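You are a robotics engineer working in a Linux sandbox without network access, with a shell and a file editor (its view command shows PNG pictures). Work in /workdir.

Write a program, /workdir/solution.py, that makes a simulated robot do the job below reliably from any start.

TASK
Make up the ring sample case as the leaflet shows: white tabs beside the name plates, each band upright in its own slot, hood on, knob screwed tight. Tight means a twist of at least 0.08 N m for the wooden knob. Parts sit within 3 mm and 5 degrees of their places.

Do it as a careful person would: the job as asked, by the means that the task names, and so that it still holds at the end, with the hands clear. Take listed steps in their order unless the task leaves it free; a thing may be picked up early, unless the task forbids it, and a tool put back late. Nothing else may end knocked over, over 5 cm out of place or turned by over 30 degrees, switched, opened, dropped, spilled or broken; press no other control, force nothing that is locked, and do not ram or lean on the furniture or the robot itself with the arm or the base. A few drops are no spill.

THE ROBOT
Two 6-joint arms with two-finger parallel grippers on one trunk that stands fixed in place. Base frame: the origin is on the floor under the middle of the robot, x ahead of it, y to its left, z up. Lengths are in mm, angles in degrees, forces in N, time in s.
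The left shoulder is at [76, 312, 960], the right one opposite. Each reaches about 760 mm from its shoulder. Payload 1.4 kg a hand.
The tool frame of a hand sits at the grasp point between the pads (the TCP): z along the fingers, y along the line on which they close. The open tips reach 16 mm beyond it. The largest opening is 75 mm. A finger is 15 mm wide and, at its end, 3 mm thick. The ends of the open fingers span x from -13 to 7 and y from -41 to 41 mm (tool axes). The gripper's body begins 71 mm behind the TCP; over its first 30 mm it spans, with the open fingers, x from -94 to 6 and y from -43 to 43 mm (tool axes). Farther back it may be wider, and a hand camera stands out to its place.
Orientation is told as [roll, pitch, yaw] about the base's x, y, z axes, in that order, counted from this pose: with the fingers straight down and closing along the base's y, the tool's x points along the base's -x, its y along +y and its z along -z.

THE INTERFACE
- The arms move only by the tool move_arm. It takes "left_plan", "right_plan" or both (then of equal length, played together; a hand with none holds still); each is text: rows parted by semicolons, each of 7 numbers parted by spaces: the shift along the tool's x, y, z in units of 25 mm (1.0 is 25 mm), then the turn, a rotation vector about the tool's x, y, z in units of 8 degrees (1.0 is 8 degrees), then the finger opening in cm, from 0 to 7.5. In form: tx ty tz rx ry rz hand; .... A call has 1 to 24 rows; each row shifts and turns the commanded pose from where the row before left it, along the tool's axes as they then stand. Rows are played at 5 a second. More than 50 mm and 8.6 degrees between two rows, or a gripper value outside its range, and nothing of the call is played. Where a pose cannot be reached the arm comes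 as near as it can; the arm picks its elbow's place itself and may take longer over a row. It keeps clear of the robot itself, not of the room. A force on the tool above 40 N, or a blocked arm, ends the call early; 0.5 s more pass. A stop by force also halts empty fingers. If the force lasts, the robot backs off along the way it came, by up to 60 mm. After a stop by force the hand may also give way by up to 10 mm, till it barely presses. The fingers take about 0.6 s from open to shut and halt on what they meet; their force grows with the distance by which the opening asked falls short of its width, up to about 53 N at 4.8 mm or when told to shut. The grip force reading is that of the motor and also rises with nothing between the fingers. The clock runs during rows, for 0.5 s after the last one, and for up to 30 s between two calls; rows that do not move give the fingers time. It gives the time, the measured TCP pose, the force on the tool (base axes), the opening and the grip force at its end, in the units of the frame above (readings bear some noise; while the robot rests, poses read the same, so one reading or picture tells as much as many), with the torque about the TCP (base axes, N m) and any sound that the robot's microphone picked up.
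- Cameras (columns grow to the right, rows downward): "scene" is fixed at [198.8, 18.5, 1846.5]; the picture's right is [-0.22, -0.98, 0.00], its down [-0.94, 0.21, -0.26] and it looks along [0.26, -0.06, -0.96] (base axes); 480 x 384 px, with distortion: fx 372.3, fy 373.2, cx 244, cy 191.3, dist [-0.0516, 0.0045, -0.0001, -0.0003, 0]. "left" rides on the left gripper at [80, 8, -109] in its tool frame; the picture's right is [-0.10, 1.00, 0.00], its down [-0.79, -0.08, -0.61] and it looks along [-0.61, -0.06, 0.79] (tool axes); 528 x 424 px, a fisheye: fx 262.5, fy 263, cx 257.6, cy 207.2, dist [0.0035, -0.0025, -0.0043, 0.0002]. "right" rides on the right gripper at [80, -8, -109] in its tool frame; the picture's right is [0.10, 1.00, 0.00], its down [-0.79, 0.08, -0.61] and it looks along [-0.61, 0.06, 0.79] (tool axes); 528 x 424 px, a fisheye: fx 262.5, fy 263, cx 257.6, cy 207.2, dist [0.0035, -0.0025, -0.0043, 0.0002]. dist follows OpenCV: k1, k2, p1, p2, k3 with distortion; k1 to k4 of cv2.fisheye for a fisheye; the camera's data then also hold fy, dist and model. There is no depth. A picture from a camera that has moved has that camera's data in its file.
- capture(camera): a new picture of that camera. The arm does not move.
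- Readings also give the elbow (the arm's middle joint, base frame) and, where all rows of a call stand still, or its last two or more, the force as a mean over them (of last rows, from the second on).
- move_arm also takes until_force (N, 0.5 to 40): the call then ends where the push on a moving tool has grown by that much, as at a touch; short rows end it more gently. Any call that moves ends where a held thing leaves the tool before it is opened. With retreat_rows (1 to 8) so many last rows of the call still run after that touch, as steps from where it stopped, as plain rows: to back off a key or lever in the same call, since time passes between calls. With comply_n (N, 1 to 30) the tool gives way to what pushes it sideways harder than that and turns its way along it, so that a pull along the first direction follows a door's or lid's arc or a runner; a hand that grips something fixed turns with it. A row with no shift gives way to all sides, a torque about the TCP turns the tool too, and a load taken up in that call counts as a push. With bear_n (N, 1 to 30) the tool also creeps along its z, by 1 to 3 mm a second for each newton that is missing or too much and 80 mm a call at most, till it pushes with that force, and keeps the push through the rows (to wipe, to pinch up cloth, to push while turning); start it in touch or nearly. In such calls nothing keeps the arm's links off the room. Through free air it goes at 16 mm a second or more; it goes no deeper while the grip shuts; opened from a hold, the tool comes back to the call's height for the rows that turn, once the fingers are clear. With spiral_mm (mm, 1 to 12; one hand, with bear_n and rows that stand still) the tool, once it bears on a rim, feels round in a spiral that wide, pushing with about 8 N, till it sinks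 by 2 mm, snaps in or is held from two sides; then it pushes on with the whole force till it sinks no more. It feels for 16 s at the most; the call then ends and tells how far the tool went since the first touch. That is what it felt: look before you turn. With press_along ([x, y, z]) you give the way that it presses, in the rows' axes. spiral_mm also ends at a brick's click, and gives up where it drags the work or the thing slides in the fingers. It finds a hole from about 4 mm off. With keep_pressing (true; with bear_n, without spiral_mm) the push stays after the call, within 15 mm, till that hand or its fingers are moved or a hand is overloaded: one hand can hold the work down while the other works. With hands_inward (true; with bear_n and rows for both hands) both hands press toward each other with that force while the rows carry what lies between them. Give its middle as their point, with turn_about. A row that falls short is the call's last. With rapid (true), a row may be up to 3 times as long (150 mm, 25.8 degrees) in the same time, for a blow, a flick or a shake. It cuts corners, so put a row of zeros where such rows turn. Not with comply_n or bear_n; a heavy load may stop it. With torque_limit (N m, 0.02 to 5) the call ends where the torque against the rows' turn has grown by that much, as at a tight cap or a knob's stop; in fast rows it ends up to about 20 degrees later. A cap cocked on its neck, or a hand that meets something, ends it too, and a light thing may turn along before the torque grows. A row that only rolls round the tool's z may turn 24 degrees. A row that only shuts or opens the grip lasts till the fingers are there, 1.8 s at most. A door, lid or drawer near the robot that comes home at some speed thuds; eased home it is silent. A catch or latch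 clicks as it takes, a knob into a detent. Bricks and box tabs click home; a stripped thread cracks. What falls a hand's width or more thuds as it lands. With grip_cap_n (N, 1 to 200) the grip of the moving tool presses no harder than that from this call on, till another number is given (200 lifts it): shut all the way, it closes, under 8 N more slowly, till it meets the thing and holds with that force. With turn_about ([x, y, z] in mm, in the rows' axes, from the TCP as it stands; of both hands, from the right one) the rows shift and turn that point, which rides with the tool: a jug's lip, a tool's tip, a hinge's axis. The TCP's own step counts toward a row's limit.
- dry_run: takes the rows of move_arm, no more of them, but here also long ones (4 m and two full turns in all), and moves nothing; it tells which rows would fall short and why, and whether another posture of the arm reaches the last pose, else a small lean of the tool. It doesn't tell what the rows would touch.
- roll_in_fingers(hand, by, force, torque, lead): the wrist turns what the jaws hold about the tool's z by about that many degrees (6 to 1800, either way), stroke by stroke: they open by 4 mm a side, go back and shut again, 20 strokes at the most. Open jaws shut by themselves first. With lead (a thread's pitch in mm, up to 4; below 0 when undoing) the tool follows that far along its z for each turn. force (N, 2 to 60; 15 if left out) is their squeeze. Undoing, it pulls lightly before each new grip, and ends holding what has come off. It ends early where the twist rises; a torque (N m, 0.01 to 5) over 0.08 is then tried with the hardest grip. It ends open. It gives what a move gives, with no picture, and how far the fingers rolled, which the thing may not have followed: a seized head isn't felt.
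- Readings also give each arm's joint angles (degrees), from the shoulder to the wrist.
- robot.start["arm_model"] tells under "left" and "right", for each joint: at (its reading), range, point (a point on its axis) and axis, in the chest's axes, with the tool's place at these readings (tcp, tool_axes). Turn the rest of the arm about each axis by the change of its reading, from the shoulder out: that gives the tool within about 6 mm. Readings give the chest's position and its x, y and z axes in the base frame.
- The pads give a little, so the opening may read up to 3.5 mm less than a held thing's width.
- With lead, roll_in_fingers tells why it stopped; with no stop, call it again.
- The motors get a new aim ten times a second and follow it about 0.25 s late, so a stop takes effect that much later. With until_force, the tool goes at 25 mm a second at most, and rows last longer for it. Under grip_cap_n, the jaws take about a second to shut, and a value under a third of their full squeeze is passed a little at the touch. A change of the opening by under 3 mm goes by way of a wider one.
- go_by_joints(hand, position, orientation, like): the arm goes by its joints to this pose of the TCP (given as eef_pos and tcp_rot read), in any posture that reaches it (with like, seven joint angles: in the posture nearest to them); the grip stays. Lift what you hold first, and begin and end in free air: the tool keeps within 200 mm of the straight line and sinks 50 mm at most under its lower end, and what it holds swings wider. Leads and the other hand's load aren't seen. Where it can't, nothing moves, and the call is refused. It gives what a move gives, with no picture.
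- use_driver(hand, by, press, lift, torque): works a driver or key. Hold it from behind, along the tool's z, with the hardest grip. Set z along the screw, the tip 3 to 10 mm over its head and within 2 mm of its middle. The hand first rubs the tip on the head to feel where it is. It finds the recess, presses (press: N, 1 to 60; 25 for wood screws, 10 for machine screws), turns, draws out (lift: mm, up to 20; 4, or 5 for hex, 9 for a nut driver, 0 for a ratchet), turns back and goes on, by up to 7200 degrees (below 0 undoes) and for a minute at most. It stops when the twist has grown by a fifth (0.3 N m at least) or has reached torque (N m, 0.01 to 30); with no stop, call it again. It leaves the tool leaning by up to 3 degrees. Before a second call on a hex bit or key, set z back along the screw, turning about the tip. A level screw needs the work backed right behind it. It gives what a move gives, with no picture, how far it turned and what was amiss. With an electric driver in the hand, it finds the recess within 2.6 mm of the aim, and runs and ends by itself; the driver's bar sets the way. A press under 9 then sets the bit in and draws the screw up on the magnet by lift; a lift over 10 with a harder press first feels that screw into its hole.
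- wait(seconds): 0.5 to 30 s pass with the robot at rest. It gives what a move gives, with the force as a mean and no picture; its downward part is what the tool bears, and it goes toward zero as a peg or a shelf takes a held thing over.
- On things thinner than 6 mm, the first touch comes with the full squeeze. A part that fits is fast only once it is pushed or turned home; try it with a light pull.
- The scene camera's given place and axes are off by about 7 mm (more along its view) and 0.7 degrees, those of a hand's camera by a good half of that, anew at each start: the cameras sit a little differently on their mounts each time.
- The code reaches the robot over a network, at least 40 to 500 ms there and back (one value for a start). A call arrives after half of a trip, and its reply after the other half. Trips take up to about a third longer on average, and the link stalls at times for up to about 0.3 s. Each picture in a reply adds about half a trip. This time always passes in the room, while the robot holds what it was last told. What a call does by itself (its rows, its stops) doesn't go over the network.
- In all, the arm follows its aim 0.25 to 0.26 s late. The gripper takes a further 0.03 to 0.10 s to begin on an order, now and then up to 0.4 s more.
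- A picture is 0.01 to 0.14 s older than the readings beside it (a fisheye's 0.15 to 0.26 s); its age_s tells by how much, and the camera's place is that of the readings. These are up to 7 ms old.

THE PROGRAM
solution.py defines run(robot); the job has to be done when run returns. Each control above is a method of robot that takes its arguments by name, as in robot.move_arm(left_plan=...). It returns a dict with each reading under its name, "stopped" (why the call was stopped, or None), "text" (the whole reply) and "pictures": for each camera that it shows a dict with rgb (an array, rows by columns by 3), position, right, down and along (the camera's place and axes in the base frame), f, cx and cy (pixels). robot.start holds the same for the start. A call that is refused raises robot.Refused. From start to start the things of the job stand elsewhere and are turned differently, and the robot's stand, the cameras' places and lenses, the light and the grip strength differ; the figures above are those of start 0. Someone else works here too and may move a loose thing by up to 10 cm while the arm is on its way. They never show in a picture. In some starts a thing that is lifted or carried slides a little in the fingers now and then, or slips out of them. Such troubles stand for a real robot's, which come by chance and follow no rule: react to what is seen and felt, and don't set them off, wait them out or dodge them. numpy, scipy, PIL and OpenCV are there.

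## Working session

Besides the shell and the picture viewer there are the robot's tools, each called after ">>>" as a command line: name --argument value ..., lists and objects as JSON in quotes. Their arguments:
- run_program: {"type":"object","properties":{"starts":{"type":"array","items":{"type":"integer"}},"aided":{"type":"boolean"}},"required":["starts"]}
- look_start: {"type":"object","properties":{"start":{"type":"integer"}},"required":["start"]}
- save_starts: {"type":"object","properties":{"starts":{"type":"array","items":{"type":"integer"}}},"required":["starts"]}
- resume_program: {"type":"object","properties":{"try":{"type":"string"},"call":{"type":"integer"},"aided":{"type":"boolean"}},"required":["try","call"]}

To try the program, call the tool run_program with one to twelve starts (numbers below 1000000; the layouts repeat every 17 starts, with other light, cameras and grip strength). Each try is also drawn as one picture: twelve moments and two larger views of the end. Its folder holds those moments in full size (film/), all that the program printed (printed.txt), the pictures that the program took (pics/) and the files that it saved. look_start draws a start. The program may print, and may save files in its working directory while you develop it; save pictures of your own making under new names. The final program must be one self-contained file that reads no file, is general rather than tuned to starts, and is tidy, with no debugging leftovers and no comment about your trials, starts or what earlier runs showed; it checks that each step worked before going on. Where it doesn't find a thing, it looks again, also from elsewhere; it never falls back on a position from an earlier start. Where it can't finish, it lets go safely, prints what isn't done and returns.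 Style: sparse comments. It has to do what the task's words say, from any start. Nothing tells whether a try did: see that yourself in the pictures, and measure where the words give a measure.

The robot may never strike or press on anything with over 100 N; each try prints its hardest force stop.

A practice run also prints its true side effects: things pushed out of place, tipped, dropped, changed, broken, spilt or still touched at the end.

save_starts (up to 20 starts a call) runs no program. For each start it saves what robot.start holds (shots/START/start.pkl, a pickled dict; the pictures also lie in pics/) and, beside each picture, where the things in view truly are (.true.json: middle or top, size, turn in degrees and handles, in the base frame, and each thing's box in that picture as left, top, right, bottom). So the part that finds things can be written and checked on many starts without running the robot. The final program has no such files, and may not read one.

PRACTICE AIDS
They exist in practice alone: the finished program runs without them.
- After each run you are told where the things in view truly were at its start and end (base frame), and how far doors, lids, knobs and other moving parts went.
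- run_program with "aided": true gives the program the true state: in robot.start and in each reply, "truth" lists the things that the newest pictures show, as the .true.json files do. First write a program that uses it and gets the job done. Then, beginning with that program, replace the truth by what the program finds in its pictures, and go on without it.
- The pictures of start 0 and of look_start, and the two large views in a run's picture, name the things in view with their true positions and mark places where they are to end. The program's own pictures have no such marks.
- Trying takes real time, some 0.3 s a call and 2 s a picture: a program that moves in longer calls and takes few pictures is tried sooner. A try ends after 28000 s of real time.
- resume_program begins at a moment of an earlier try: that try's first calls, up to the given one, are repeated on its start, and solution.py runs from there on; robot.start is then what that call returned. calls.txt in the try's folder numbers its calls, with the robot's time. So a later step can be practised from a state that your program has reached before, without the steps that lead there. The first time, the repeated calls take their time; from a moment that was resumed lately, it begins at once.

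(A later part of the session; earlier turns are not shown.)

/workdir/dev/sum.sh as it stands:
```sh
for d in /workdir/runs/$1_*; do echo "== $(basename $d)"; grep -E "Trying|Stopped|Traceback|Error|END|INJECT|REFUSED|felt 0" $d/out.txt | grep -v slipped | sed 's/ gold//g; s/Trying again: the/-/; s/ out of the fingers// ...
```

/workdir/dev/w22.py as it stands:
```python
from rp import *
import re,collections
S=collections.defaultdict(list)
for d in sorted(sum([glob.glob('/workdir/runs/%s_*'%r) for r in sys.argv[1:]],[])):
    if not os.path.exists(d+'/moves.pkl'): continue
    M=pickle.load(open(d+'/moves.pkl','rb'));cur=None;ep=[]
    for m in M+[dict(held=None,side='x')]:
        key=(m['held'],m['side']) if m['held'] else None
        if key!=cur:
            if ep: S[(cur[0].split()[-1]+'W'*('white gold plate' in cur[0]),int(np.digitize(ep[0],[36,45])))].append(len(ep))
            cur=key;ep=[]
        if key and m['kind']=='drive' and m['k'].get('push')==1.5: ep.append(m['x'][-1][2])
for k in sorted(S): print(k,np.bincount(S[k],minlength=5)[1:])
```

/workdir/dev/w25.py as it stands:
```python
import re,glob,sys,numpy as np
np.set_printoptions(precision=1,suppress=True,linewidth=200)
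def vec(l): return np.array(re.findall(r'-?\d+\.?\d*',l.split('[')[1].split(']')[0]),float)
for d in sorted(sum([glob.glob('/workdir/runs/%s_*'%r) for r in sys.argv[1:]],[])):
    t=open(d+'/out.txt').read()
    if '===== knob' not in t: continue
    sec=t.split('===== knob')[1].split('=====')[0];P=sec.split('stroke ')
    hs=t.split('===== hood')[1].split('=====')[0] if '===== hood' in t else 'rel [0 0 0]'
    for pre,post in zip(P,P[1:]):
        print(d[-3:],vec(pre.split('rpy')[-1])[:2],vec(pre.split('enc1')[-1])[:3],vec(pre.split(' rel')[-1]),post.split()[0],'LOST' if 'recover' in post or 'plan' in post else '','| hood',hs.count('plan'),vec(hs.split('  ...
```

>>> run_program --starts '[170,172,173,174,175,176,177,178,179,180,181,186]'

```text
start 170: the program ran to its end; ended at 1776 s after 958 calls; force stops 0; side effects: none; picture: runs/041_start170/film.png
truly, at the start (base frame, mm): wooden case base middle [467.0, 6.0, 750.0], turned -86.0 degrees; blue velvet bar middle [401.0, 269.0, 750.0], turned -102.0 degrees; rose gold name plate middle [579.0, -316.0, 760.0], turned -91.0 degrees; medium rose gold band middle [601.0, 366.0, 756.0], turned -100.0 degrees; wide rose gold band middle [539.0, 259.0, 756.0], turned -100.0 degrees; red velvet bar middle [342.0, 375.0, 750.0], turned -89.0 degrees; yellow gold name plate middle [581.0, -220.0, 760.0], turned -91.0 degrees; medium yellow gold band middle [550.0, 316.0, 756.0], turned -100.0 degrees; wide yellow gold band middle [518.0, 380.0, 756.0], turned -100.0 degrees; green velvet bar middle [750.0, 341.0, 750.0], turned 106.0 degrees; white gold name plate middle [580.0, -268.0, 760.0], turned -91.0 degrees; medium white gold band middle [498.0, 266.0, 756.0], turned -100.0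 degrees; wide white gold band middle [591.0, 309.0, 756.0], turned -100.0 degrees; clear hood middle [430.0, -240.0, 768.0], turned -104.0 degrees; wooden knob middle [560.0, -156.0, 752.0], turned -70.0 degrees; pink box middle [408.0, -510.0, 752.0], turned -96.0 degrees
truly, at the end (base frame, mm): wooden case base middle [467.0, 6.0, 750.0], turned -86.0 degrees; blue velvet bar middle [421.0, -15.0, 762.0], turned -87.0 degrees; rose gold name plate middle [416.0, 68.0, 766.0], turned -86.0 degrees; narrow rose gold band middle [420.0, 25.0, 774.0], turned 3.0 degrees; medium rose gold band middle [421.0, -15.0, 773.0], turned 3.0 degrees; wide rose gold band middle [424.0, -55.0, 774.0], turned 3.0 degrees; red velvet bar middle [469.0, -13.0, 762.0], turned -86.0 degrees; yellow gold name plate middle [463.0, 71.0, 766.0], turned -86.0 degrees; narrow yellow gold band middle [468.0, 26.0, 774.0], turned 3.0 degrees; medium yellow gold band middle [470.0, -14.0, 774.0], turned 3.0 degrees; wide yellow gold band middle [472.0, -53.0, 774.0], turned -177.0 degrees; green velvet bar middle [515.0, -9.0, 762.0], turned -87.0 degrees; white gold name plate middle [510.0, 74.0, 766.0], turned -86.0 degrees; narrow white gold band middle [513.0, 31.0, 774.0], turned 3.0 degrees; medium white gold band middle [515.0, -9.0, 774.0], turned 3.0 degrees; wide white gold band middle [517.0, -49.0, 774.0], turned 3.0 degrees

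start 172: the program ran to its end; ended at 5536 s after 2435 calls; force stops 0; side effects: none; picture: runs/041_start172/film.png
truly, at the start (base frame, mm): wooden case base middle [279.0, 8.0, 750.0], turned 178.0 degrees; blue velvet bar middle [244.0, 193.0, 750.0], turned -86.0 degrees; rose gold name plate middle [450.0, -237.0, 760.0], turned -74.0 degrees; narrow rose gold band middle [406.0, 245.0, 756.0], turned -96.0 degrees; medium rose gold band middle [496.0, 294.0, 756.0], turned -96.0 degrees; wide rose gold band middle [442.0, 183.0, 756.0], turned -96.0 degrees; red velvet bar middle [299.0, 351.0, 750.0], turned -77.0 degrees; yellow gold name plate middle [424.0, -145.0, 760.0], turned -74.0 degrees; medium yellow gold band middle [448.0, 241.0, 756.0], turned -96.0 degrees; wide yellow gold band middle [412.0, 303.0, 756.0], turned -96.0 degrees; green velvet bar middle [323.0, 176.0, 750.0], turned -89.0 degrees; white gold name plate middle [437.0, -191.0, 760.0], turned -74.0 degrees; narrow white gold band middle [454.0, 299.0, 756.0], turned -96.0 degrees; medium white gold band middle [400.0, 188.0, 756.0], turned -96.0 degrees; wide white gold band middle [490.0, 236.0, 756.0], turned -96.0 degrees; clear hood middle [264.0, -227.0, 768.0], turned -82.0 degrees
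truly, at the end (base frame, mm): wooden case base middle [284.0, 16.0, 750.0], turned 179.0 degrees; blue velvet bar middle [267.0, 64.0, 762.0], turned 179.0 degrees; rose gold name plate middle [350.0, 61.0, 766.0], turned -1.0 degrees; narrow rose gold band middle [306.0, 63.0, 773.0], turned -91.0 degrees; medium rose gold band middle [267.0, 63.0, 773.0], turned -91.0 degrees; wide rose gold band middle [227.0, 63.0, 773.0], turned -91.0 degrees; red velvet bar middle [265.0, 17.0, 762.0], turned 179.0 degrees; yellow gold name plate middle [349.0, 14.0, 766.0], turned -1.0 degrees; narrow yellow gold band middle [304.0, 16.0, 774.0], turned -91.0 degrees; medium yellow gold band middle [265.0, 15.0, 774.0], turned -91.0 degrees; wide yellow gold band middle [225.0, 18.0, 773.0], turned -91.0 degrees; green velvet bar middle [265.0, -22.0, 768.0], turned 180.0 degrees; white gold name plate middle [348.0, -33.0, 766.0], turned -1.0 degrees; narrow white gold band middle [304.0, -29.0, 777.0], turned -90.0 degrees; medium white gold band middle [265.0, -29.0, 777.0], turned -90.0 degrees; wide white gold band middle [225.0, -29.0, 777.0], turned -90.0 degrees
truly, parts that move: mailer left inner wall turns from 90 (shut) to 0 (open) degrees: 0 at the start, 0 to 0 on the way, 0 at the end; mailer left outer wall turns from 90 (shut) to 0 (open) degrees: -0 at the start, -0 to -0 on the way, -0 at the end; mailer left front ear turns from 90 (shut) to 0 (open) degrees: -0 at the start, -0 to -0 on the way, -0 at the end

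start 173: the program ran to its end; ended at 2181 s after 1089 calls; force stops 0; side effects: none; picture: runs/041_start173/film.png
truly, at the start (base frame, mm): wooden case base middle [498.0, -17.0, 750.0], turned 1.0 degrees; blue velvet bar middle [489.0, 358.0, 750.0], turned 4.0 degrees; rose gold name plate middle [548.0, -378.0, 760.0], turned -95.0 degrees; wide rose gold band middle [551.0, 144.0, 756.0], turned -94.0 degrees; red velvet bar middle [366.0, 266.0, 750.0], turned 24.0 degrees; yellow gold name plate middle [557.0, -282.0, 760.0], turned -95.0 degrees; medium yellow gold band middle [556.0, 202.0, 756.0], turned -94.0 degrees; wide yellow gold band middle [518.0, 263.0, 756.0], turned -94.0 degrees; green velvet bar middle [325.0, 147.0, 750.0], turned 37.0 degrees; white gold name plate middle [553.0, -330.0, 760.0], turned -95.0 degrees; medium white gold band middle [509.0, 147.0, 756.0], turned -94.0 degrees; wide white gold band middle [598.0, 199.0, 756.0], turned -94.0 degrees; clear hood middle [387.0, -234.0, 768.0], turned 160.0 degrees; wooden knob middle [568.0, -140.0, 752.0], turned 89.0 degrees; slotted strip middle [553.0, -330.0, 747.0], turned -95.0 degrees; black drying rack middle [556.0, 202.0, 747.0], turned -94.0 degrees
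truly, at the end (base frame, mm): wooden case base middle [498.0, -18.0, 750.0], turned 0.0 degrees; blue velvet bar middle [518.0, -65.0, 762.0], turned 0.0 degrees; rose gold name plate middle [434.0, -64.0, 766.0], turned -180.0 degrees; narrow rose gold band middle [478.0, -64.0, 773.0], turned -91.0 degrees; medium rose gold band middle [518.0, -65.0, 774.0], turned 90.0 degrees; wide rose gold band middle [558.0, -66.0, 774.0], turned 90.0 degrees; red velvet bar middle [517.0, -18.0, 762.0], turned 0.0 degrees; yellow gold name plate middle [433.0, -18.0, 766.0], turned 0.0 degrees; narrow yellow gold band middle [478.0, -19.0, 774.0], turned 90.0 degrees; medium yellow gold band middle [518.0, -19.0, 773.0], turned 90.0 degrees; wide yellow gold band middle [557.0, -19.0, 774.0], turned -90.0 degrees; green velvet bar middle [517.0, 30.0, 762.0], turned 0.0 degrees; white gold name plate middle [434.0, 30.0, 766.0], turned -180.0 degrees; narrow white gold band middle [477.0, 29.0, 773.0], turned -90.0 degrees; medium white gold band middle [516.0, 30.0, 774.0], turned -90.0 degrees; wide white gold band middle [556.0, 30.0, 774.0], turned 89.0 degrees

start 174: the program ran to its end; ended at 2245 s after 1142 calls; force stops 0; side effects: none; picture: runs/041_start174/film.png
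truly, at the start (base frame, mm): wooden case base middle [474.0, 16.0, 750.0], turned 180.0 degrees; blue velvet bar middle [435.0, 196.0, 750.0], turned 100.0 degrees; rose gold name plate middle [565.0, -328.0, 760.0], turned -118.0 degrees; medium rose gold band middle [646.0, 285.0, 756.0], turned -106.0 degrees; wide rose gold band middle [574.0, 184.0, 756.0], turned -106.0 degrees; red velvet bar middle [356.0, 223.0, 750.0], turned 90.0 degrees; yellow gold name plate middle [611.0, -244.0, 760.0], turned -118.0 degrees; medium yellow gold band middle [590.0, 240.0, 756.0], turned -106.0 degrees; wide yellow gold band middle [565.0, 308.0, 756.0], turned -106.0 degrees; green velvet bar middle [397.0, 423.0, 750.0], turned 24.0 degrees; white gold name plate middle [588.0, -286.0, 760.0], turned -118.0 degrees; medium white gold band middle [534.0, 196.0, 756.0], turned -106.0 degrees; wide white gold band middle [630.0, 229.0, 756.0], turned -106.0 degrees; clear hood middle [435.0, -312.0, 768.0], turned 83.0 degrees; wooden knob middle [434.0, -163.0, 752.0], turned 112.0 degrees; slotted strip middle [588.0, -286.0, 747.0], turned -118.0 degrees
truly, at the end (base frame, mm): wooden case base middle [475.0, 16.0, 750.0], turned 179.0 degrees; blue velvet bar middle [456.0, 64.0, 762.0], turned 180.0 degrees; rose gold name plate middle [541.0, 63.0, 766.0], turned 179.0 degrees; medium rose gold band middle [455.0, 64.0, 774.0], turned -90.0 degrees; wide rose gold band middle [415.0, 64.0, 774.0], turned -90.0 degrees; red velvet bar middle [455.0, 16.0, 762.0], turned 180.0 degrees; yellow gold name plate middle [540.0, 16.0, 766.0], turned 179.0 degrees; narrow yellow gold band middle [495.0, 16.0, 773.0], turned 90.0 degrees; medium yellow gold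 band middle [455.0, 16.0, 774.0], turned -90.0 degrees; wide yellow gold band middle [416.0, 15.0, 773.0], turned -90.0 degrees; green velvet bar middle [455.0, -30.0, 762.0], turned 180.0 degrees; white gold name plate middle [539.0, -31.0, 766.0], turned 180.0 degrees; narrow white gold band middle [494.0, -32.0, 773.0], turned -90.0 degrees; medium white gold band middle [454.0, -30.0, 774.0], turned -91.0 degrees; wide white gold band middle [415.0, -31.0, 774.0], turned -90.0 degrees; clear hood middle [475.0, 16.0, 780.0], turned 179.0 degrees

start 175: the program ran to its end; ended at 1401 s after 769 calls; force stops 0; side effects: none; picture: runs/041_start175/film.png
truly, at the start (base frame, mm): wooden case base middle [351.0, 24.0, 750.0], turned 156.0 degrees; blue velvet bar middle [296.0, 236.0, 750.0], turned -84.0 degrees; rose gold name plate middle [562.0, -208.0, 760.0], turned -86.0 degrees; narrow rose gold band middle [455.0, 241.0, 756.0], turned -87.0 degrees; medium rose gold band middle [536.0, 303.0, 756.0], turned -87.0 degrees; wide rose gold band middle [500.0, 185.0, 756.0], turned -87.0 degrees; red velvet bar middle [544.0, 377.0, 750.0], turned 165.0 degrees; yellow gold name plate middle [555.0, -112.0, 760.0], turned -86.0 degrees; medium yellow gold band middle [497.0, 243.0, 756.0], turned -87.0 degrees; wide yellow gold band middle [452.0, 299.0, 756.0], turned -87.0 degrees; green velvet bar middle [390.0, 296.0, 750.0], turned -79.0 degrees; white gold name plate middle [559.0, -160.0, 760.0], turned -86.0 degrees; medium white gold band middle [458.0, 183.0, 756.0], turned -87.0 degrees; wide white gold band middle [539.0, 245.0, 756.0], turned -87.0 degrees; clear hood middle [305.0, -229.0, 768.0], turned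 69.0 degrees; wooden knob middle [464.0, -152.0, 752.0], turned 24.0 degrees
truly, at the end (base frame, mm): wooden case base middle [352.0, 24.0, 750.0], turned 156.0 degrees; blue velvet bar middle [355.0, 75.0, 762.0], turned 156.0 degrees; rose gold name plate middle [431.0, 40.0, 766.0], turned -24.0 degrees; narrow rose gold band middle [391.0, 58.0, 773.0], turned -114.0 degrees; medium rose gold band middle [355.0, 75.0, 773.0], turned 66.0 degrees; wide rose gold band middle [318.0, 91.0, 774.0], turned -114.0 degrees; red velvet bar middle [334.0, 33.0, 762.0], turned 156.0 degrees; yellow gold name plate middle [411.0, -4.0, 766.0], turned -25.0 degrees; narrow yellow gold band middle [370.0, 17.0, 773.0], turned 66.0 degrees; medium yellow gold band middle [333.0, 32.0, 774.0], turned -115.0 degrees; wide yellow gold band middle [297.0, 48.0, 773.0], turned -114.0 degrees; green velvet bar middle [315.0, -10.0, 762.0], turned 156.0 degrees; white gold name plate middle [392.0, -46.0, 766.0], turned -25.0 degrees; narrow white gold band middle [351.0, -27.0, 774.0], turned -114.0 degrees; medium white gold band middle [315.0, -10.0, 773.0], turned -115.0 degrees; wide white gold band middle [279.0, 7.0, 773.0], turned 66.0 degrees

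start 176: the program ran to its end; ended at 1770 s after 826 calls; force stops 0; side effects: none; picture: runs/041_start176/film.png
truly, at the start (base frame, mm): wooden case base middle [360.0, 136.0, 750.0], turned 178.0 degrees; blue velvet bar middle [295.0, 299.0, 750.0], turned -48.0 degrees; rose gold name plate middle [498.0, -161.0, 760.0], turned -77.0 degrees; narrow rose gold band middle [420.0, 382.0, 756.0], turned -88.0 degrees; medium rose gold band middle [501.0, 443.0, 756.0], turned -88.0 degrees; wide rose gold band middle [464.0, 326.0, 756.0], turned -88.0 degrees; red velvet bar middle [251.0, 445.0, 750.0], turned -123.0 degrees; yellow gold name plate middle [477.0, -68.0, 760.0], turned -77.0 degrees; medium yellow gold band middle [462.0, 384.0, 756.0], turned -88.0 degrees; wide yellow gold band middle [417.0, 440.0, 756.0], turned -88.0 degrees; green velvet bar middle [411.0, 538.0, 750.0], turned 162.0 degrees; white gold name plate middle [488.0, -114.0, 760.0], turned -77.0 degrees; medium white gold band middle [422.0, 324.0, 756.0], turned -88.0 degrees; wide white gold band middle [504.0, 385.0, 756.0], turned -88.0 degrees; clear hood middle [303.0, -139.0, 768.0], turned -81.0 degrees; wooden knob middle [507.0, 19.0, 752.0], turned -134.0 degrees
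truly, at the end (base frame, mm): wooden case base middle [361.0, 136.0, 750.0], turned 178.0 degrees; blue velvet bar middle [344.0, 184.0, 762.0], turned 178.0 degrees; rose gold name plate middle [428.0, 180.0, 766.0], turned -1.0 degrees; narrow rose gold band middle [385.0, 181.0, 773.0], turned -92.0 degrees; medium rose gold band middle [345.0, 183.0, 773.0], turned 88.0 degrees; wide rose gold band middle [304.0, 184.0, 773.0], turned -92.0 degrees; red velvet bar middle [342.0, 137.0, 762.0], turned 178.0 degrees; yellow gold name plate middle [426.0, 133.0, 766.0], turned -2.0 degrees; narrow yellow gold band middle [382.0, 135.0, 774.0], turned -92.0 degrees; medium yellow gold band middle [342.0, 136.0, 774.0], turned -92.0 degrees; wide yellow gold band middle [302.0, 138.0, 774.0], turned 88.0 degrees; green velvet bar middle [341.0, 89.0, 762.0], turned 178.0 degrees; white gold name plate middle [424.0, 86.0, 766.0], turned 178.0 degrees; narrow white gold band middle [381.0, 87.0, 773.0], turned 88.0 degrees; medium white gold band middle [341.0, 89.0, 773.0], turned -92.0 degrees; wide white gold band middle [301.0, 90.0, 774.0], turned 88.0 degrees

start 177: the program ran to its end; ended at 1740 s after 901 calls; force stops 0; side effects: none; picture: runs/041_start177/film.png
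truly, at the start (base frame, mm): wooden case base middle [306.0, 49.0, 750.0], turned -102.0 degrees; blue velvet bar middle [275.0, 284.0, 750.0], turned -106.0 degrees; rose gold name plate middle [501.0, -269.0, 760.0], turned -74.0 degrees; narrow rose gold band middle [381.0, 268.0, 756.0], turned -80.0 degrees; medium rose gold band middle [454.0, 340.0, 756.0], turned -80.0 degrees; wide rose gold band middle [432.0, 219.0, 756.0], turned -80.0 degrees; red velvet bar middle [198.0, 277.0, 750.0], turned 83.0 degrees; yellow gold name plate middle [473.0, -177.0, 760.0], turned -74.0 degrees; medium yellow gold band middle [422.0, 276.0, 756.0], turned -80.0 degrees; wide yellow gold band middle [371.0, 326.0, 756.0], turned -80.0 degrees; green velvet bar middle [248.0, 389.0, 750.0], turned 3.0 degrees; white gold name plate middle [487.0, -223.0, 760.0], turned -74.0 degrees; narrow white gold band middle [412.0, 333.0, 756.0], turned -80.0 degrees; medium white gold band middle [391.0, 211.0, 756.0], turned -80.0 degrees; wide white gold band middle [464.0, 283.0, 756.0], turned -80.0 degrees; clear hood middle [278.0, -222.0, 768.0], turned -75.0 degrees
truly, at the end (base frame, mm): wooden case base middle [306.0, 49.0, 750.0], turned -102.0 degrees; blue velvet bar middle [256.0, 40.0, 762.0], turned -102.0 degrees; rose gold name plate middle [273.0, 122.0, 766.0], turned 78.0 degrees; narrow rose gold band middle [264.0, 79.0, 774.0], turned -12.0 degrees; medium rose gold band middle [256.0, 40.0, 774.0], turned -13.0 degrees; wide rose gold band middle [248.0, 1.0, 774.0], turned -12.0 degrees; red velvet bar middle [303.0, 31.0, 762.0], turned -102.0 degrees; yellow gold name plate middle [320.0, 112.0, 766.0], turned 78.0 degrees; medium yellow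 gold band middle [302.0, 30.0, 774.0], turned -12.0 degrees; wide yellow gold band middle [295.0, -9.0, 774.0], turned -12.0 degrees; green velvet bar middle [348.0, 19.0, 762.0], turned -102.0 degrees; white gold name plate middle [366.0, 102.0, 766.0], turned 77.0 degrees; medium white gold band middle [348.0, 20.0, 774.0], turned -13.0 degrees; wide white gold band middle [341.0, -20.0, 774.0], turned -13.0 degrees; clear hood middle [306.0, 49.0, 780.0], turned -103.0 degrees; wooden knob middle [306.0, 49.0, 812.0], turned 173.0 degrees
truly, parts that move: mailer left inner wall turns from 90 (shut) to 0 (open) degrees: 0 at the start, 0 to 0 on the way, 0 at the end; mailer left wall top turns from 90 (shut) to 0 (open) degrees: 0 at the start, 0 to 0 on the way, 0 at the end; mailer left lid wing turns from 90 (shut) to 0 (open) degrees: 0 at the start, 0 to 0 on the way, 0 at the end

start 178: the program ran to its end; ended at 1502 s after 812 calls; force stops 0; side effects: none; picture: runs/041_start178/film.png
truly, at the start (base frame, mm): wooden case base middle [395.0, 105.0, 750.0], turned 74.0 degrees; blue velvet bar middle [383.0, 442.0, 750.0], turned -88.0 degrees; rose gold name plate middle [525.0, -198.0, 760.0], turned -94.0 degrees; medium rose gold band middle [570.0, 421.0, 756.0], turned -86.0 degrees; wide rose gold band middle [537.0, 302.0, 756.0], turned -86.0 degrees; red velvet bar middle [297.0, 443.0, 750.0], turned 72.0 degrees; yellow gold name plate middle [532.0, -102.0, 760.0], turned -94.0 degrees; wide yellow gold band middle [487.0, 415.0, 756.0], turned -86.0 degrees; green velvet bar middle [381.0, 302.0, 750.0], turned -96.0 degrees; white gold name plate middle [528.0, -150.0, 760.0], turned -94.0 degrees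; medium white gold band middle [495.0, 299.0, 756.0], turned -86.0 degrees; wide white gold band middle [575.0, 363.0, 756.0], turned -86.0 degrees; clear hood middle [367.0, -161.0, 768.0], turned 83.0 degrees; wooden knob middle [548.0, 22.0, 752.0], turned 18.0 degrees; slotted strip middle [528.0, -150.0, 747.0], turned -94.0 degrees; black drying rack middle [533.0, 360.0, 747.0], turned -86.0 degrees
truly, at the end (base frame, mm): wooden case base middle [395.0, 105.0, 750.0], turned 74.0 degrees; blue velvet bar middle [446.0, 109.0, 762.0], turned 74.0 degrees; rose gold name plate middle [423.0, 29.0, 766.0], turned -105.0 degrees; narrow rose gold band middle [435.0, 70.0, 774.0], turned -16.0 degrees; medium rose gold band middle [447.0, 109.0, 774.0], turned -15.0 degrees; wide rose gold band middle [457.0, 148.0, 774.0], turned -16.0 degrees; red velvet bar middle [400.0, 123.0, 762.0], turned 74.0 degrees; yellow gold name plate middle [377.0, 42.0, 766.0], turned -106.0 degrees; narrow yellow gold band middle [388.0, 85.0, 773.0], turned 164.0 degrees; wide yellow gold band middle [412.0, 161.0, 773.0], turned -16.0 degrees; green velvet bar middle [354.0, 135.0, 762.0], turned 74.0 degrees; white gold name plate middle [333.0, 55.0, 766.0], turned -106.0 degrees; narrow white gold band middle [344.0, 97.0, 774.0], turned -16.0 degrees; medium white gold band middle [355.0, 135.0, 774.0], turned -16.0 degrees; wide white gold band middle [365.0, 173.0, 774.0], turned -16.0 degrees; clear hood middle [395.0, 105.0, 780.0], turned -106.0 degrees

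start 179: the program ran to its end; ended at 2351 s after 972 calls; force stops 0; side effects: none; picture: runs/041_start179/film.png
truly, at the start (base frame, mm): wooden case base middle [393.0, -49.0, 750.0], turned -167.0 degrees; blue velvet bar middle [412.0, 232.0, 750.0], turned 46.0 degrees; rose gold name plate middle [553.0, -383.0, 760.0], turned -79.0 degrees; medium rose gold band middle [584.0, 235.0, 756.0], turned -82.0 degrees; wide rose gold band middle [560.0, 114.0, 756.0], turned -82.0 degrees; red velvet bar middle [366.0, 99.0, 750.0], turned -4.0 degrees; yellow gold name plate middle [535.0, -288.0, 760.0], turned -79.0 degrees; medium yellow gold band middle [551.0, 171.0, 756.0], turned -82.0 degrees; wide yellow gold band middle [501.0, 223.0, 756.0], turned -82.0 degrees; green velvet bar middle [443.0, 425.0, 750.0], turned -56.0 degrees; white gold name plate middle [544.0, -336.0, 760.0], turned -79.0 degrees; medium white gold band middle [518.0, 108.0, 756.0], turned -82.0 degrees; wide white gold band middle [593.0, 178.0, 756.0], turned -82.0 degrees; clear hood middle [397.0, -296.0, 768.0], turned -85.0 degrees; wooden knob middle [601.0, 31.0, 752.0], turned 137.0 degrees; slotted strip middle [544.0, -336.0, 747.0], turned -79.0 degrees
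truly, at the end (base frame, mm): wooden case base middle [393.0, -49.0, 750.0], turned -168.0 degrees; blue velvet bar middle [366.0, -8.0, 762.0], turned -168.0 degrees; rose gold name plate middle [446.0, 11.0, 766.0], turned 12.0 degrees; narrow rose gold band middle [405.0, 1.0, 774.0], turned -78.0 degrees; medium rose gold band middle [366.0, -8.0, 774.0], turned 102.0 degrees; wide rose gold band middle [327.0, -17.0, 774.0], turned -77.0 degrees; red velvet bar middle [374.0, -53.0, 762.0], turned -168.0 degrees; yellow gold name plate middle [457.0, -35.0, 766.0], turned -168.0 degrees; narrow yellow gold band middle [413.0, -45.0, 773.0], turned -78.0 degrees; medium yellow gold band middle [375.0, -53.0, 774.0], turned -78.0 degrees; wide yellow gold band middle [335.0, -62.0, 774.0], turned -78.0 degrees; green velvet bar middle [386.0, -99.0, 762.0], turned -168.0 degrees; white gold name plate middle [467.0, -81.0, 766.0], turned 13.0 degrees; narrow white gold band middle [425.0, -90.0, 773.0], turned 102.0 degrees; medium white gold band middle [386.0, -98.0, 773.0], turned -78.0 degrees; wide white gold band middle [347.0, -108.0, 774.0], turned 102.0 degrees

start 180: the program ran to its end; ended at 1802 s after 1007 calls; force stops 0; side effects: none; picture: runs/041_start180/film.png
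truly, at the start (base frame, mm): wooden case base middle [408.0, -3.0, 750.0], turned 162.0 degrees; blue velvet bar middle [361.0, 175.0, 750.0], turned 172.0 degrees; rose gold name plate middle [608.0, -277.0, 760.0], turned -92.0 degrees; medium rose gold band middle [589.0, 315.0, 756.0], turned -86.0 degrees; wide rose gold band middle [555.0, 197.0, 756.0], turned -86.0 degrees; red velvet bar middle [326.0, 300.0, 750.0], turned 57.0 degrees; yellow gold name plate middle [612.0, -181.0, 760.0], turned -92.0 degrees; medium yellow gold band middle [551.0, 255.0, 756.0], turned -86.0 degrees; wide yellow gold band middle [505.0, 310.0, 756.0], turned -86.0 degrees; green velvet bar middle [567.0, -65.0, 750.0], turned 94.0 degrees; white gold name plate middle [610.0, -229.0, 760.0], turned -92.0 degrees; medium white gold band middle [513.0, 194.0, 756.0], turned -86.0 degrees; wide white gold band middle [593.0, 258.0, 756.0], turned -86.0 degrees; clear hood middle [380.0, -282.0, 768.0], turned -107.0 degrees; wooden knob middle [523.0, -214.0, 752.0], turned -154.0 degrees; slotted strip middle [610.0, -229.0, 747.0], turned -92.0 degrees
truly, at the end (base frame, mm): wooden case base middle [408.0, -3.0, 750.0], turned 161.0 degrees; blue velvet bar middle [405.0, 48.0, 762.0], turned 161.0 degrees; rose gold name plate middle [485.0, 20.0, 766.0], turned 161.0 degrees; narrow rose gold band middle [443.0, 36.0, 773.0], turned -108.0 degrees; medium rose gold band middle [404.0, 48.0, 774.0], turned -108.0 degrees; wide rose gold band middle [367.0, 62.0, 773.0], turned -109.0 degrees; red velvet bar middle [390.0, 4.0, 762.0], turned 162.0 degrees; yellow gold name plate middle [470.0, -24.0, 766.0], turned 161.0 degrees; narrow yellow gold band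 middle [427.0, -10.0, 773.0], turned -108.0 degrees; medium yellow gold band middle [390.0, 3.0, 773.0], turned -108.0 degrees; wide yellow gold band middle [352.0, 16.0, 774.0], turned -108.0 degrees; green velvet bar middle [376.0, -41.0, 762.0], turned 161.0 degrees; white gold name plate middle [455.0, -68.0, 766.0], turned -19.0 degrees; narrow white gold band middle [414.0, -55.0, 773.0], turned -109.0 degrees; medium white gold band middle [377.0, -40.0, 774.0], turned -109.0 degrees; wide white gold band middle [338.0, -28.0, 774.0], turned 72.0 degrees

start 181: the program ran to its end; ended at 2870 s after 1311 calls; force stops 0; side effects: none; picture: runs/041_start181/film.png
truly, at the start (base frame, mm): wooden case base middle [417.0, 71.0, 750.0], turned -99.0 degrees; blue velvet bar middle [373.0, 305.0, 750.0], turned -90.0 degrees; rose gold name plate middle [542.0, -231.0, 760.0], turned -104.0 degrees; narrow rose gold band middle [504.0, 286.0, 756.0], turned -88.0 degrees; medium rose gold band middle [586.0, 347.0, 756.0], turned -88.0 degrees; wide rose gold band middle [548.0, 230.0, 756.0], turned -88.0 degrees; red velvet bar middle [313.0, 266.0, 750.0], turned -88.0 degrees; yellow gold name plate middle [565.0, -138.0, 760.0], turned -104.0 degrees; medium yellow gold band middle [546.0, 288.0, 756.0], turned -88.0 degrees; wide yellow gold band middle [502.0, 344.0, 756.0], turned -88.0 degrees; green velvet bar middle [429.0, 288.0, 750.0], turned 95.0 degrees; white gold name plate middle [554.0, -184.0, 760.0], turned -104.0 degrees; medium white gold band middle [506.0, 228.0, 756.0], turned -88.0 degrees; wide white gold band middle [588.0, 289.0, 756.0], turned -88.0 degrees; clear hood middle [393.0, -207.0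, 768.0], turned -108.0 degrees; wooden knob middle [556.0, 76.0, 752.0], turned 126.0 degrees
truly, at the end (base frame, mm): wooden case base middle [420.0, 74.0, 750.0], turned -100.0 degrees; blue velvet bar middle [371.0, 63.0, 762.0], turned -100.0 degrees; rose gold name plate middle [385.0, 146.0, 766.0], turned -100.0 degrees; narrow rose gold band middle [379.0, 102.0, 774.0], turned -10.0 degrees; medium rose gold band middle [372.0, 63.0, 774.0], turned -10.0 degrees; wide rose gold band middle [365.0, 24.0, 773.0], turned 170.0 degrees; red velvet bar middle [416.0, 55.0, 762.0], turned -100.0 degrees; yellow gold name plate middle [431.0, 138.0, 766.0], turned -100.0 degrees; medium yellow gold band middle [416.0, 55.0, 774.0], turned 170.0 degrees; wide yellow gold band middle [409.0, 16.0, 774.0], turned -10.0 degrees; green velvet bar middle [463.0, 48.0, 762.0], turned -100.0 degrees; white gold name plate middle [477.0, 130.0, 766.0], turned 80.0 degrees; medium white gold band middle [463.0, 48.0, 774.0], turned -10.0 degrees; wide white gold band middle [456.0, 9.0, 773.0], turned -10.0 degrees; clear hood middle [420.0, 74.0, 780.0], turned 79.0 degrees; wooden knob middle [420.0, 74.0, 812.0], turned -116.0 degrees
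truly, parts that move: mailer left front ear turns from 90 (shut) to 0 (open) degrees: -0 at the start, -0 to -0 on the way, -0 at the end

start 186: the program ran to its end; ended at 2517 s after 1263 calls; force stops 0; side effects: none; picture: runs/041_start186/film.png
truly, at the start (base frame, mm): wooden case base middle [451.0, 38.0, 750.0], turned -6.0 degrees; blue velvet bar middle [338.0, 395.0, 750.0], turned 107.0 degrees; rose gold name plate middle [495.0, -318.0, 760.0], turned -84.0 degrees; medium rose gold band middle [530.0, 308.0, 756.0], turned -88.0 degrees; wide rose gold band middle [492.0, 191.0, 756.0], turned -88.0 degrees; red velvet bar middle [239.0, 240.0, 750.0], turned 95.0 degrees; yellow gold name plate middle [485.0, -223.0, 760.0], turned -84.0 degrees; medium yellow gold band middle [490.0, 249.0, 756.0], turned -88.0 degrees; wide yellow gold band middle [446.0, 306.0, 756.0], turned -88.0 degrees; green velvet bar middle [335.0, 211.0, 750.0], turned 150.0 degrees; white gold name plate middle [490.0, -270.0, 760.0], turned -84.0 degrees; medium white gold band middle [450.0, 190.0, 756.0], turned -88.0 degrees; wide white gold band middle [532.0, 250.0, 756.0], turned -88.0 degrees; clear hood middle [342.0, -238.0, 768.0], turned -84.0 degrees; wooden knob middle [467.0, -138.0, 752.0], turned -104.0 degrees; slotted strip middle [490.0, -270.0, 747.0], turned -84.0 degrees
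truly, at the end (base frame, mm): wooden case base middle [451.0, 37.0, 750.0], turned -6.0 degrees; blue velvet bar middle [465.0, -12.0, 762.0], turned -6.0 degrees; rose gold name plate middle [382.0, -3.0, 766.0], turned -6.0 degrees; narrow rose gold band middle [425.0, -8.0, 774.0], turned -97.0 degrees; medium rose gold band middle [465.0, -11.0, 774.0], turned -97.0 degrees; wide rose gold band middle [504.0, -16.0, 774.0], turned -97.0 degrees; red velvet bar middle [470.0, 35.0, 762.0], turned -6.0 degrees; yellow gold name plate middle [387.0, 45.0, 766.0], turned -7.0 degrees; narrow yellow gold band middle [430.0, 39.0, 774.0], turned 83.0 degrees; medium yellow gold band middle [470.0, 35.0, 773.0], turned -96.0 degrees; wide yellow gold band middle [510.0, 30.0, 774.0], turned -96.0 degrees; green velvet bar middle [476.0, 82.0, 762.0], turned -6.0 degrees; white gold name plate middle [392.0, 91.0, 766.0], turned -6.0 degrees; narrow white gold band middle [436.0, 85.0, 774.0], turned -96.0 degrees; medium white gold band middle [475.0, 83.0, 773.0], turned -96.0 degrees; wide white gold band middle [515.0, 77.0, 774.0], turned -97.0 degrees
```

```bash
cd /workdir/dev; sh sum.sh 041 500; grep -c slipped ../runs/041_*/out.txt | sed 's/.*start//; s/.out.txt//' | tr '\n' ' '; python w25.py 041 | sed 's/  */ /g'; python w22.py 041 | tr '\n' ' '; grep "perch True" ../runs/041_*/out.txt
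```

```text
== 041_start170
felt 0.335;felt 0.370;END 958 cpu 187;

== 041_start172
- fingers felt 5.6 mm instead of the narrow white band;- hand did not come to rest at the narrow white band;4 - fingers felt 0.3 mm instead of the narrow white band;Traceback (most recent call last):;Stopped: the narrow white band could not be put in its place. Not done: narrow white band,;END 2435 cpu 1436;

== 041_start173
- hand did not come to rest at the blue bar;- fingers felt 5.5 mm instead of the wide white band;- knob was not where it had been;felt 0.085;felt 0.070;felt 0.240;felt 0.340;END 1089 cpu 229;

== 041_start174
- blue bar was not where it had been;felt 0.285;felt 0.315;END 1142 cpu 257;

== 041_start175
- fingers felt 5.5 mm instead of the wide white band;felt 0.247;felt 0.240;END 769 cpu 100;

== 041_start176
- fingers felt 5.6 mm instead of the wide white band;- hand did not come to rest at the knob;felt 0.235;felt 0.222;END 826 cpu 162;

== 041_start177
felt 0.102;felt 0.193;felt 0.173;felt 0.340;felt 0.310;END 901 cpu 251;

== 041_start178
felt 0.295;felt 0.285;END 812 cpu 119;

== 041_start179
- rack was hard to see;felt 0.373;felt 0.328;END 972 cpu 242;

== 041_start180
2 - hand did not come to rest at the rose plate;- hand did not come to rest at the narrow yellow band;- fingers felt 5.5 mm instead of the wide white band;felt 0.075;felt 0.283;felt 0.285;END 1007 cpu 162;

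== 041_start181
- hand did not come to rest at the wide white band;- knob was hard to see;felt 0.310;felt 0.323;END 1311 cpu 204;

== 041_start186
- fingers felt 5.8 mm instead of the wide white band;felt 0.188;felt 0.155;felt 0.175;felt 0.215;felt 0.247;END 1263 cpu 270;

170:1 172:1 173:1 174:1 175:0 176:0 177:0 178:0 179:0 180:1 181:1 186:1 170 [0. 5.] [ 0.7 1.4 -2.2] [ 0.7 1.3 -2.3 0.2 0.3 0.2] 24 | hood 1 0.4
173 [-0. 10.] [ 1.9 -0.1 -1.4] [ 1.7 -0.1 -1.4 -0.3 -0.7 0.1] 12 | hood 1 0.1
174 [0. 0.] [-1. 0.9 -2. ] [-0.6 0.7 -1.5 -0.3 -0.6 0.1] 12 | hood 1 0.5
175 [0. 0.] [-0.2 0.6 -1.5] [-0. 0.5 -0.9 0.4 -0. 0. ] 108 | hood 1 0.4
176 [ 0. 10.] [-0.4 -0.3 -0.3] [-0.2 -0.3 -0.2 -0.5 -0.2 0.1] 212 | hood 1 0.6
177 [0. 0.] [-0.4 0.9 -1.9] [-0.5 0.4 -2. -0.1 0.1 0.3] 176 | hood 1 -0.3
178 [ -0. -25.] [ 0.7 -0.4 -0.7] [ 0.2 -0.3 -0.5 0.1 0.4 -0. ] 184 | hood 2 -0.3
179 [ -0. -35.] [0.4 1.3 1.6] [ 1. -0.6 -0. 0.2 -0.1 0.1] 108 | hood 1 0.7
180 [0. 0.] [ 0. 0.7 -1.1] [-0.2 0.5 -1. -0.2 -0.8 0.3] 188 | hood 2 0.5
181 [ 0. -35.] [ 0.4 0. -0.2] [ 0.8 -0.3 -0.6 1.5 1.1 -0. ] 175 | hood 1 0.1
186 [0. 0.] [-0.3 0.8 -1. ] [-0.1 0.4 -0.7 -0.3 -0.3 -0. ] 23 | hood 2 -0.0
('band', 0) [1 1 0 0] ('band', 1) [2 0 0 0] ('band', 2) [102   7   1   1   4] ('bar', 0) [1 0 0 0] ('bar', 1) [1 0 0 0] ('bar', 2) [32  2  0  0] ('hood', 0) [2 0 0 0] ('hood', 1) [2 0 0 0] ('hood', 2) [7 1 0 0] ('knob', 1) [1 0 0 0] ('knob', 2) [8 0 1 1] ('plate', 2) [21  2  0  1] ('plateW', 1) [1 0 0 0] ('plateW', 2) [10  1  0  0  1] 
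```

```bash
cd /workdir/dev; cat lg.sh; cat sum.sh; cat build.sh; ls; wc -l ../src/*.py src/*.py 2>/dev/null
```

```text
# usage: lg.sh run from-regex count [width]
awk "/$2/{f=1} f" /workdir/runs/$1/out.txt | grep -v "seek\|resync\|stops so far: [0-9], the hardest at [0-9]* N'\]$" | sed 's/corr \[[^]]*\] //; s/ gold//; s/held \[[^]]*\]//; s/  */ /g; s/\[ /[/g' | awk '/^ look/{s=" L"$2$3; for(i=4;i<=NF;i++) if($i!~/^(rack|strip|[rgb]bar|hood|base):/ || ENVIRON["K"]!="" && $i~ENVIRON["K"]) s=s" "$i; printf "%s",s; next} {print}' | head -$3 | cut -c1-${4:-170}
for d in /workdir/runs/$1_*; do echo "== $(basename $d)"; grep -E "Trying|Stopped|Traceback|Error|END|INJECT|REFUSED|felt 0" $d/out.txt | grep -v slipped | sed 's/ gold//g; s/Trying again: the/-/; s/ out of the fingers//; s/INJECTED DROP of/DROP/' | cut -c1-90 | uniq -c | sed 's/^ *1 //; s/^ *//' | tr '\n' ';' | cut -c1-${2:-900}; echo; done
# usage: build.sh [final | try call]
cd /workdir
(for f in $(cat dev/order); do cat src/$f.py; done
if [ "$1" != final ]; then echo; if [ -n "$1" ]; then echo "RESUME=('$1',$2)"; else echo "RESUME=None"; fi; cat dev/spy.py; [ -n "$3" ] && cat dev/$3; fi) > solution.py
python -m pyflakes solution.py 2>/dev/null | head; python -c "import solution"
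a.png
an1.py
an2.py
an3.py
an4.py
b.png
build.sh
casefits.pkl
crops.py
d1.py
d2.py
d3.py
d4.py
d8.pkl
data.py
dr.py
e10.py
e11.py
e2.py
e3.py
e4.py
e5.py
e6.py
e7.py
e8.py
e9.py
ed.py
ew.py
exp_base.py
feas.py
fing.py
fit7.py
fitcase.py
fitgeo.py
fits7.pkl
g1.py
g2.py
g3.py
g4.py
g5.py
k1.py
k2.py
layouts.json
layouts.py
lg.sh
lib.py
lib_old.py
located.pkl
m0.png
m1.png
m1.py
mk.sh
mm.py
mont.py
mounts.pkl
off.py
order
p1.py
p2.py
q1.py
rp.py
s0.png
s1.py
s2.py
s3.py
s4.py
s5.py
spy.py
src_old
src_v2
src_v3
src_v4
src_v5
src_v6
st.py
sum.sh
t1.py
t2.py
t3.py
t4.py
t5.py
t6.py
v1.py
w1.py
w10.py
w11.py
w12.py
w13.py
w14.py
w15.py
w16.py
w17.py
w18.py
w19.py
w2.py
w20.py
w21.py
w22.py
w23.py
w24.py
w25.py
w26.py
w3.py
w4.py
w5.py
w6.py
w7.py
w8.py
w9.py
x_all.py
x_bars.py
x_d1.py
x_data.py
x_drop.py
x_end.py
x_hi.py
x_probe.py
x_slide.py
x_tilt.py
xb.py
   267 ../src/arm.py
   208 ../src/bench.py
    81 ../src/cam.py
    75 ../src/find.py
    82 ../src/grip.py
   511 ../src/job.py
   140 ../src/kin.py
   183 ../src/locate.py
    90 ../src/parts.py
   204 ../src/plan.py
   201 ../src/shapes.py
   169 ../src/world.py
  2211 total
```

```bash
cd /workdir; ls; ls runs/041_start172 | head -30; cat runs/041_start172/printed.txt | head -60
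```

```text
dev
pics
runs
shots
solution.py
src
start0
calls.txt
ck126.pkl
ck1269.pkl
ck1463.pkl
ck158.pkl
ck1615.pkl
ck1692.pkl
ck1818.pkl
ck185.pkl
ck1940.pkl
ck2012.pkl
ck2244.pkl
ck225.pkl
ck338.pkl
ck381.pkl
ck411.pkl
ck43.pkl
ck438.pkl
ck481.pkl
ck507.pkl
ck529.pkl
ck55.pkl
ck554.pkl
ck589.pkl
ck643.pkl
ck765.pkl
ck820.pkl
ck97.pkl
film
film.png
```

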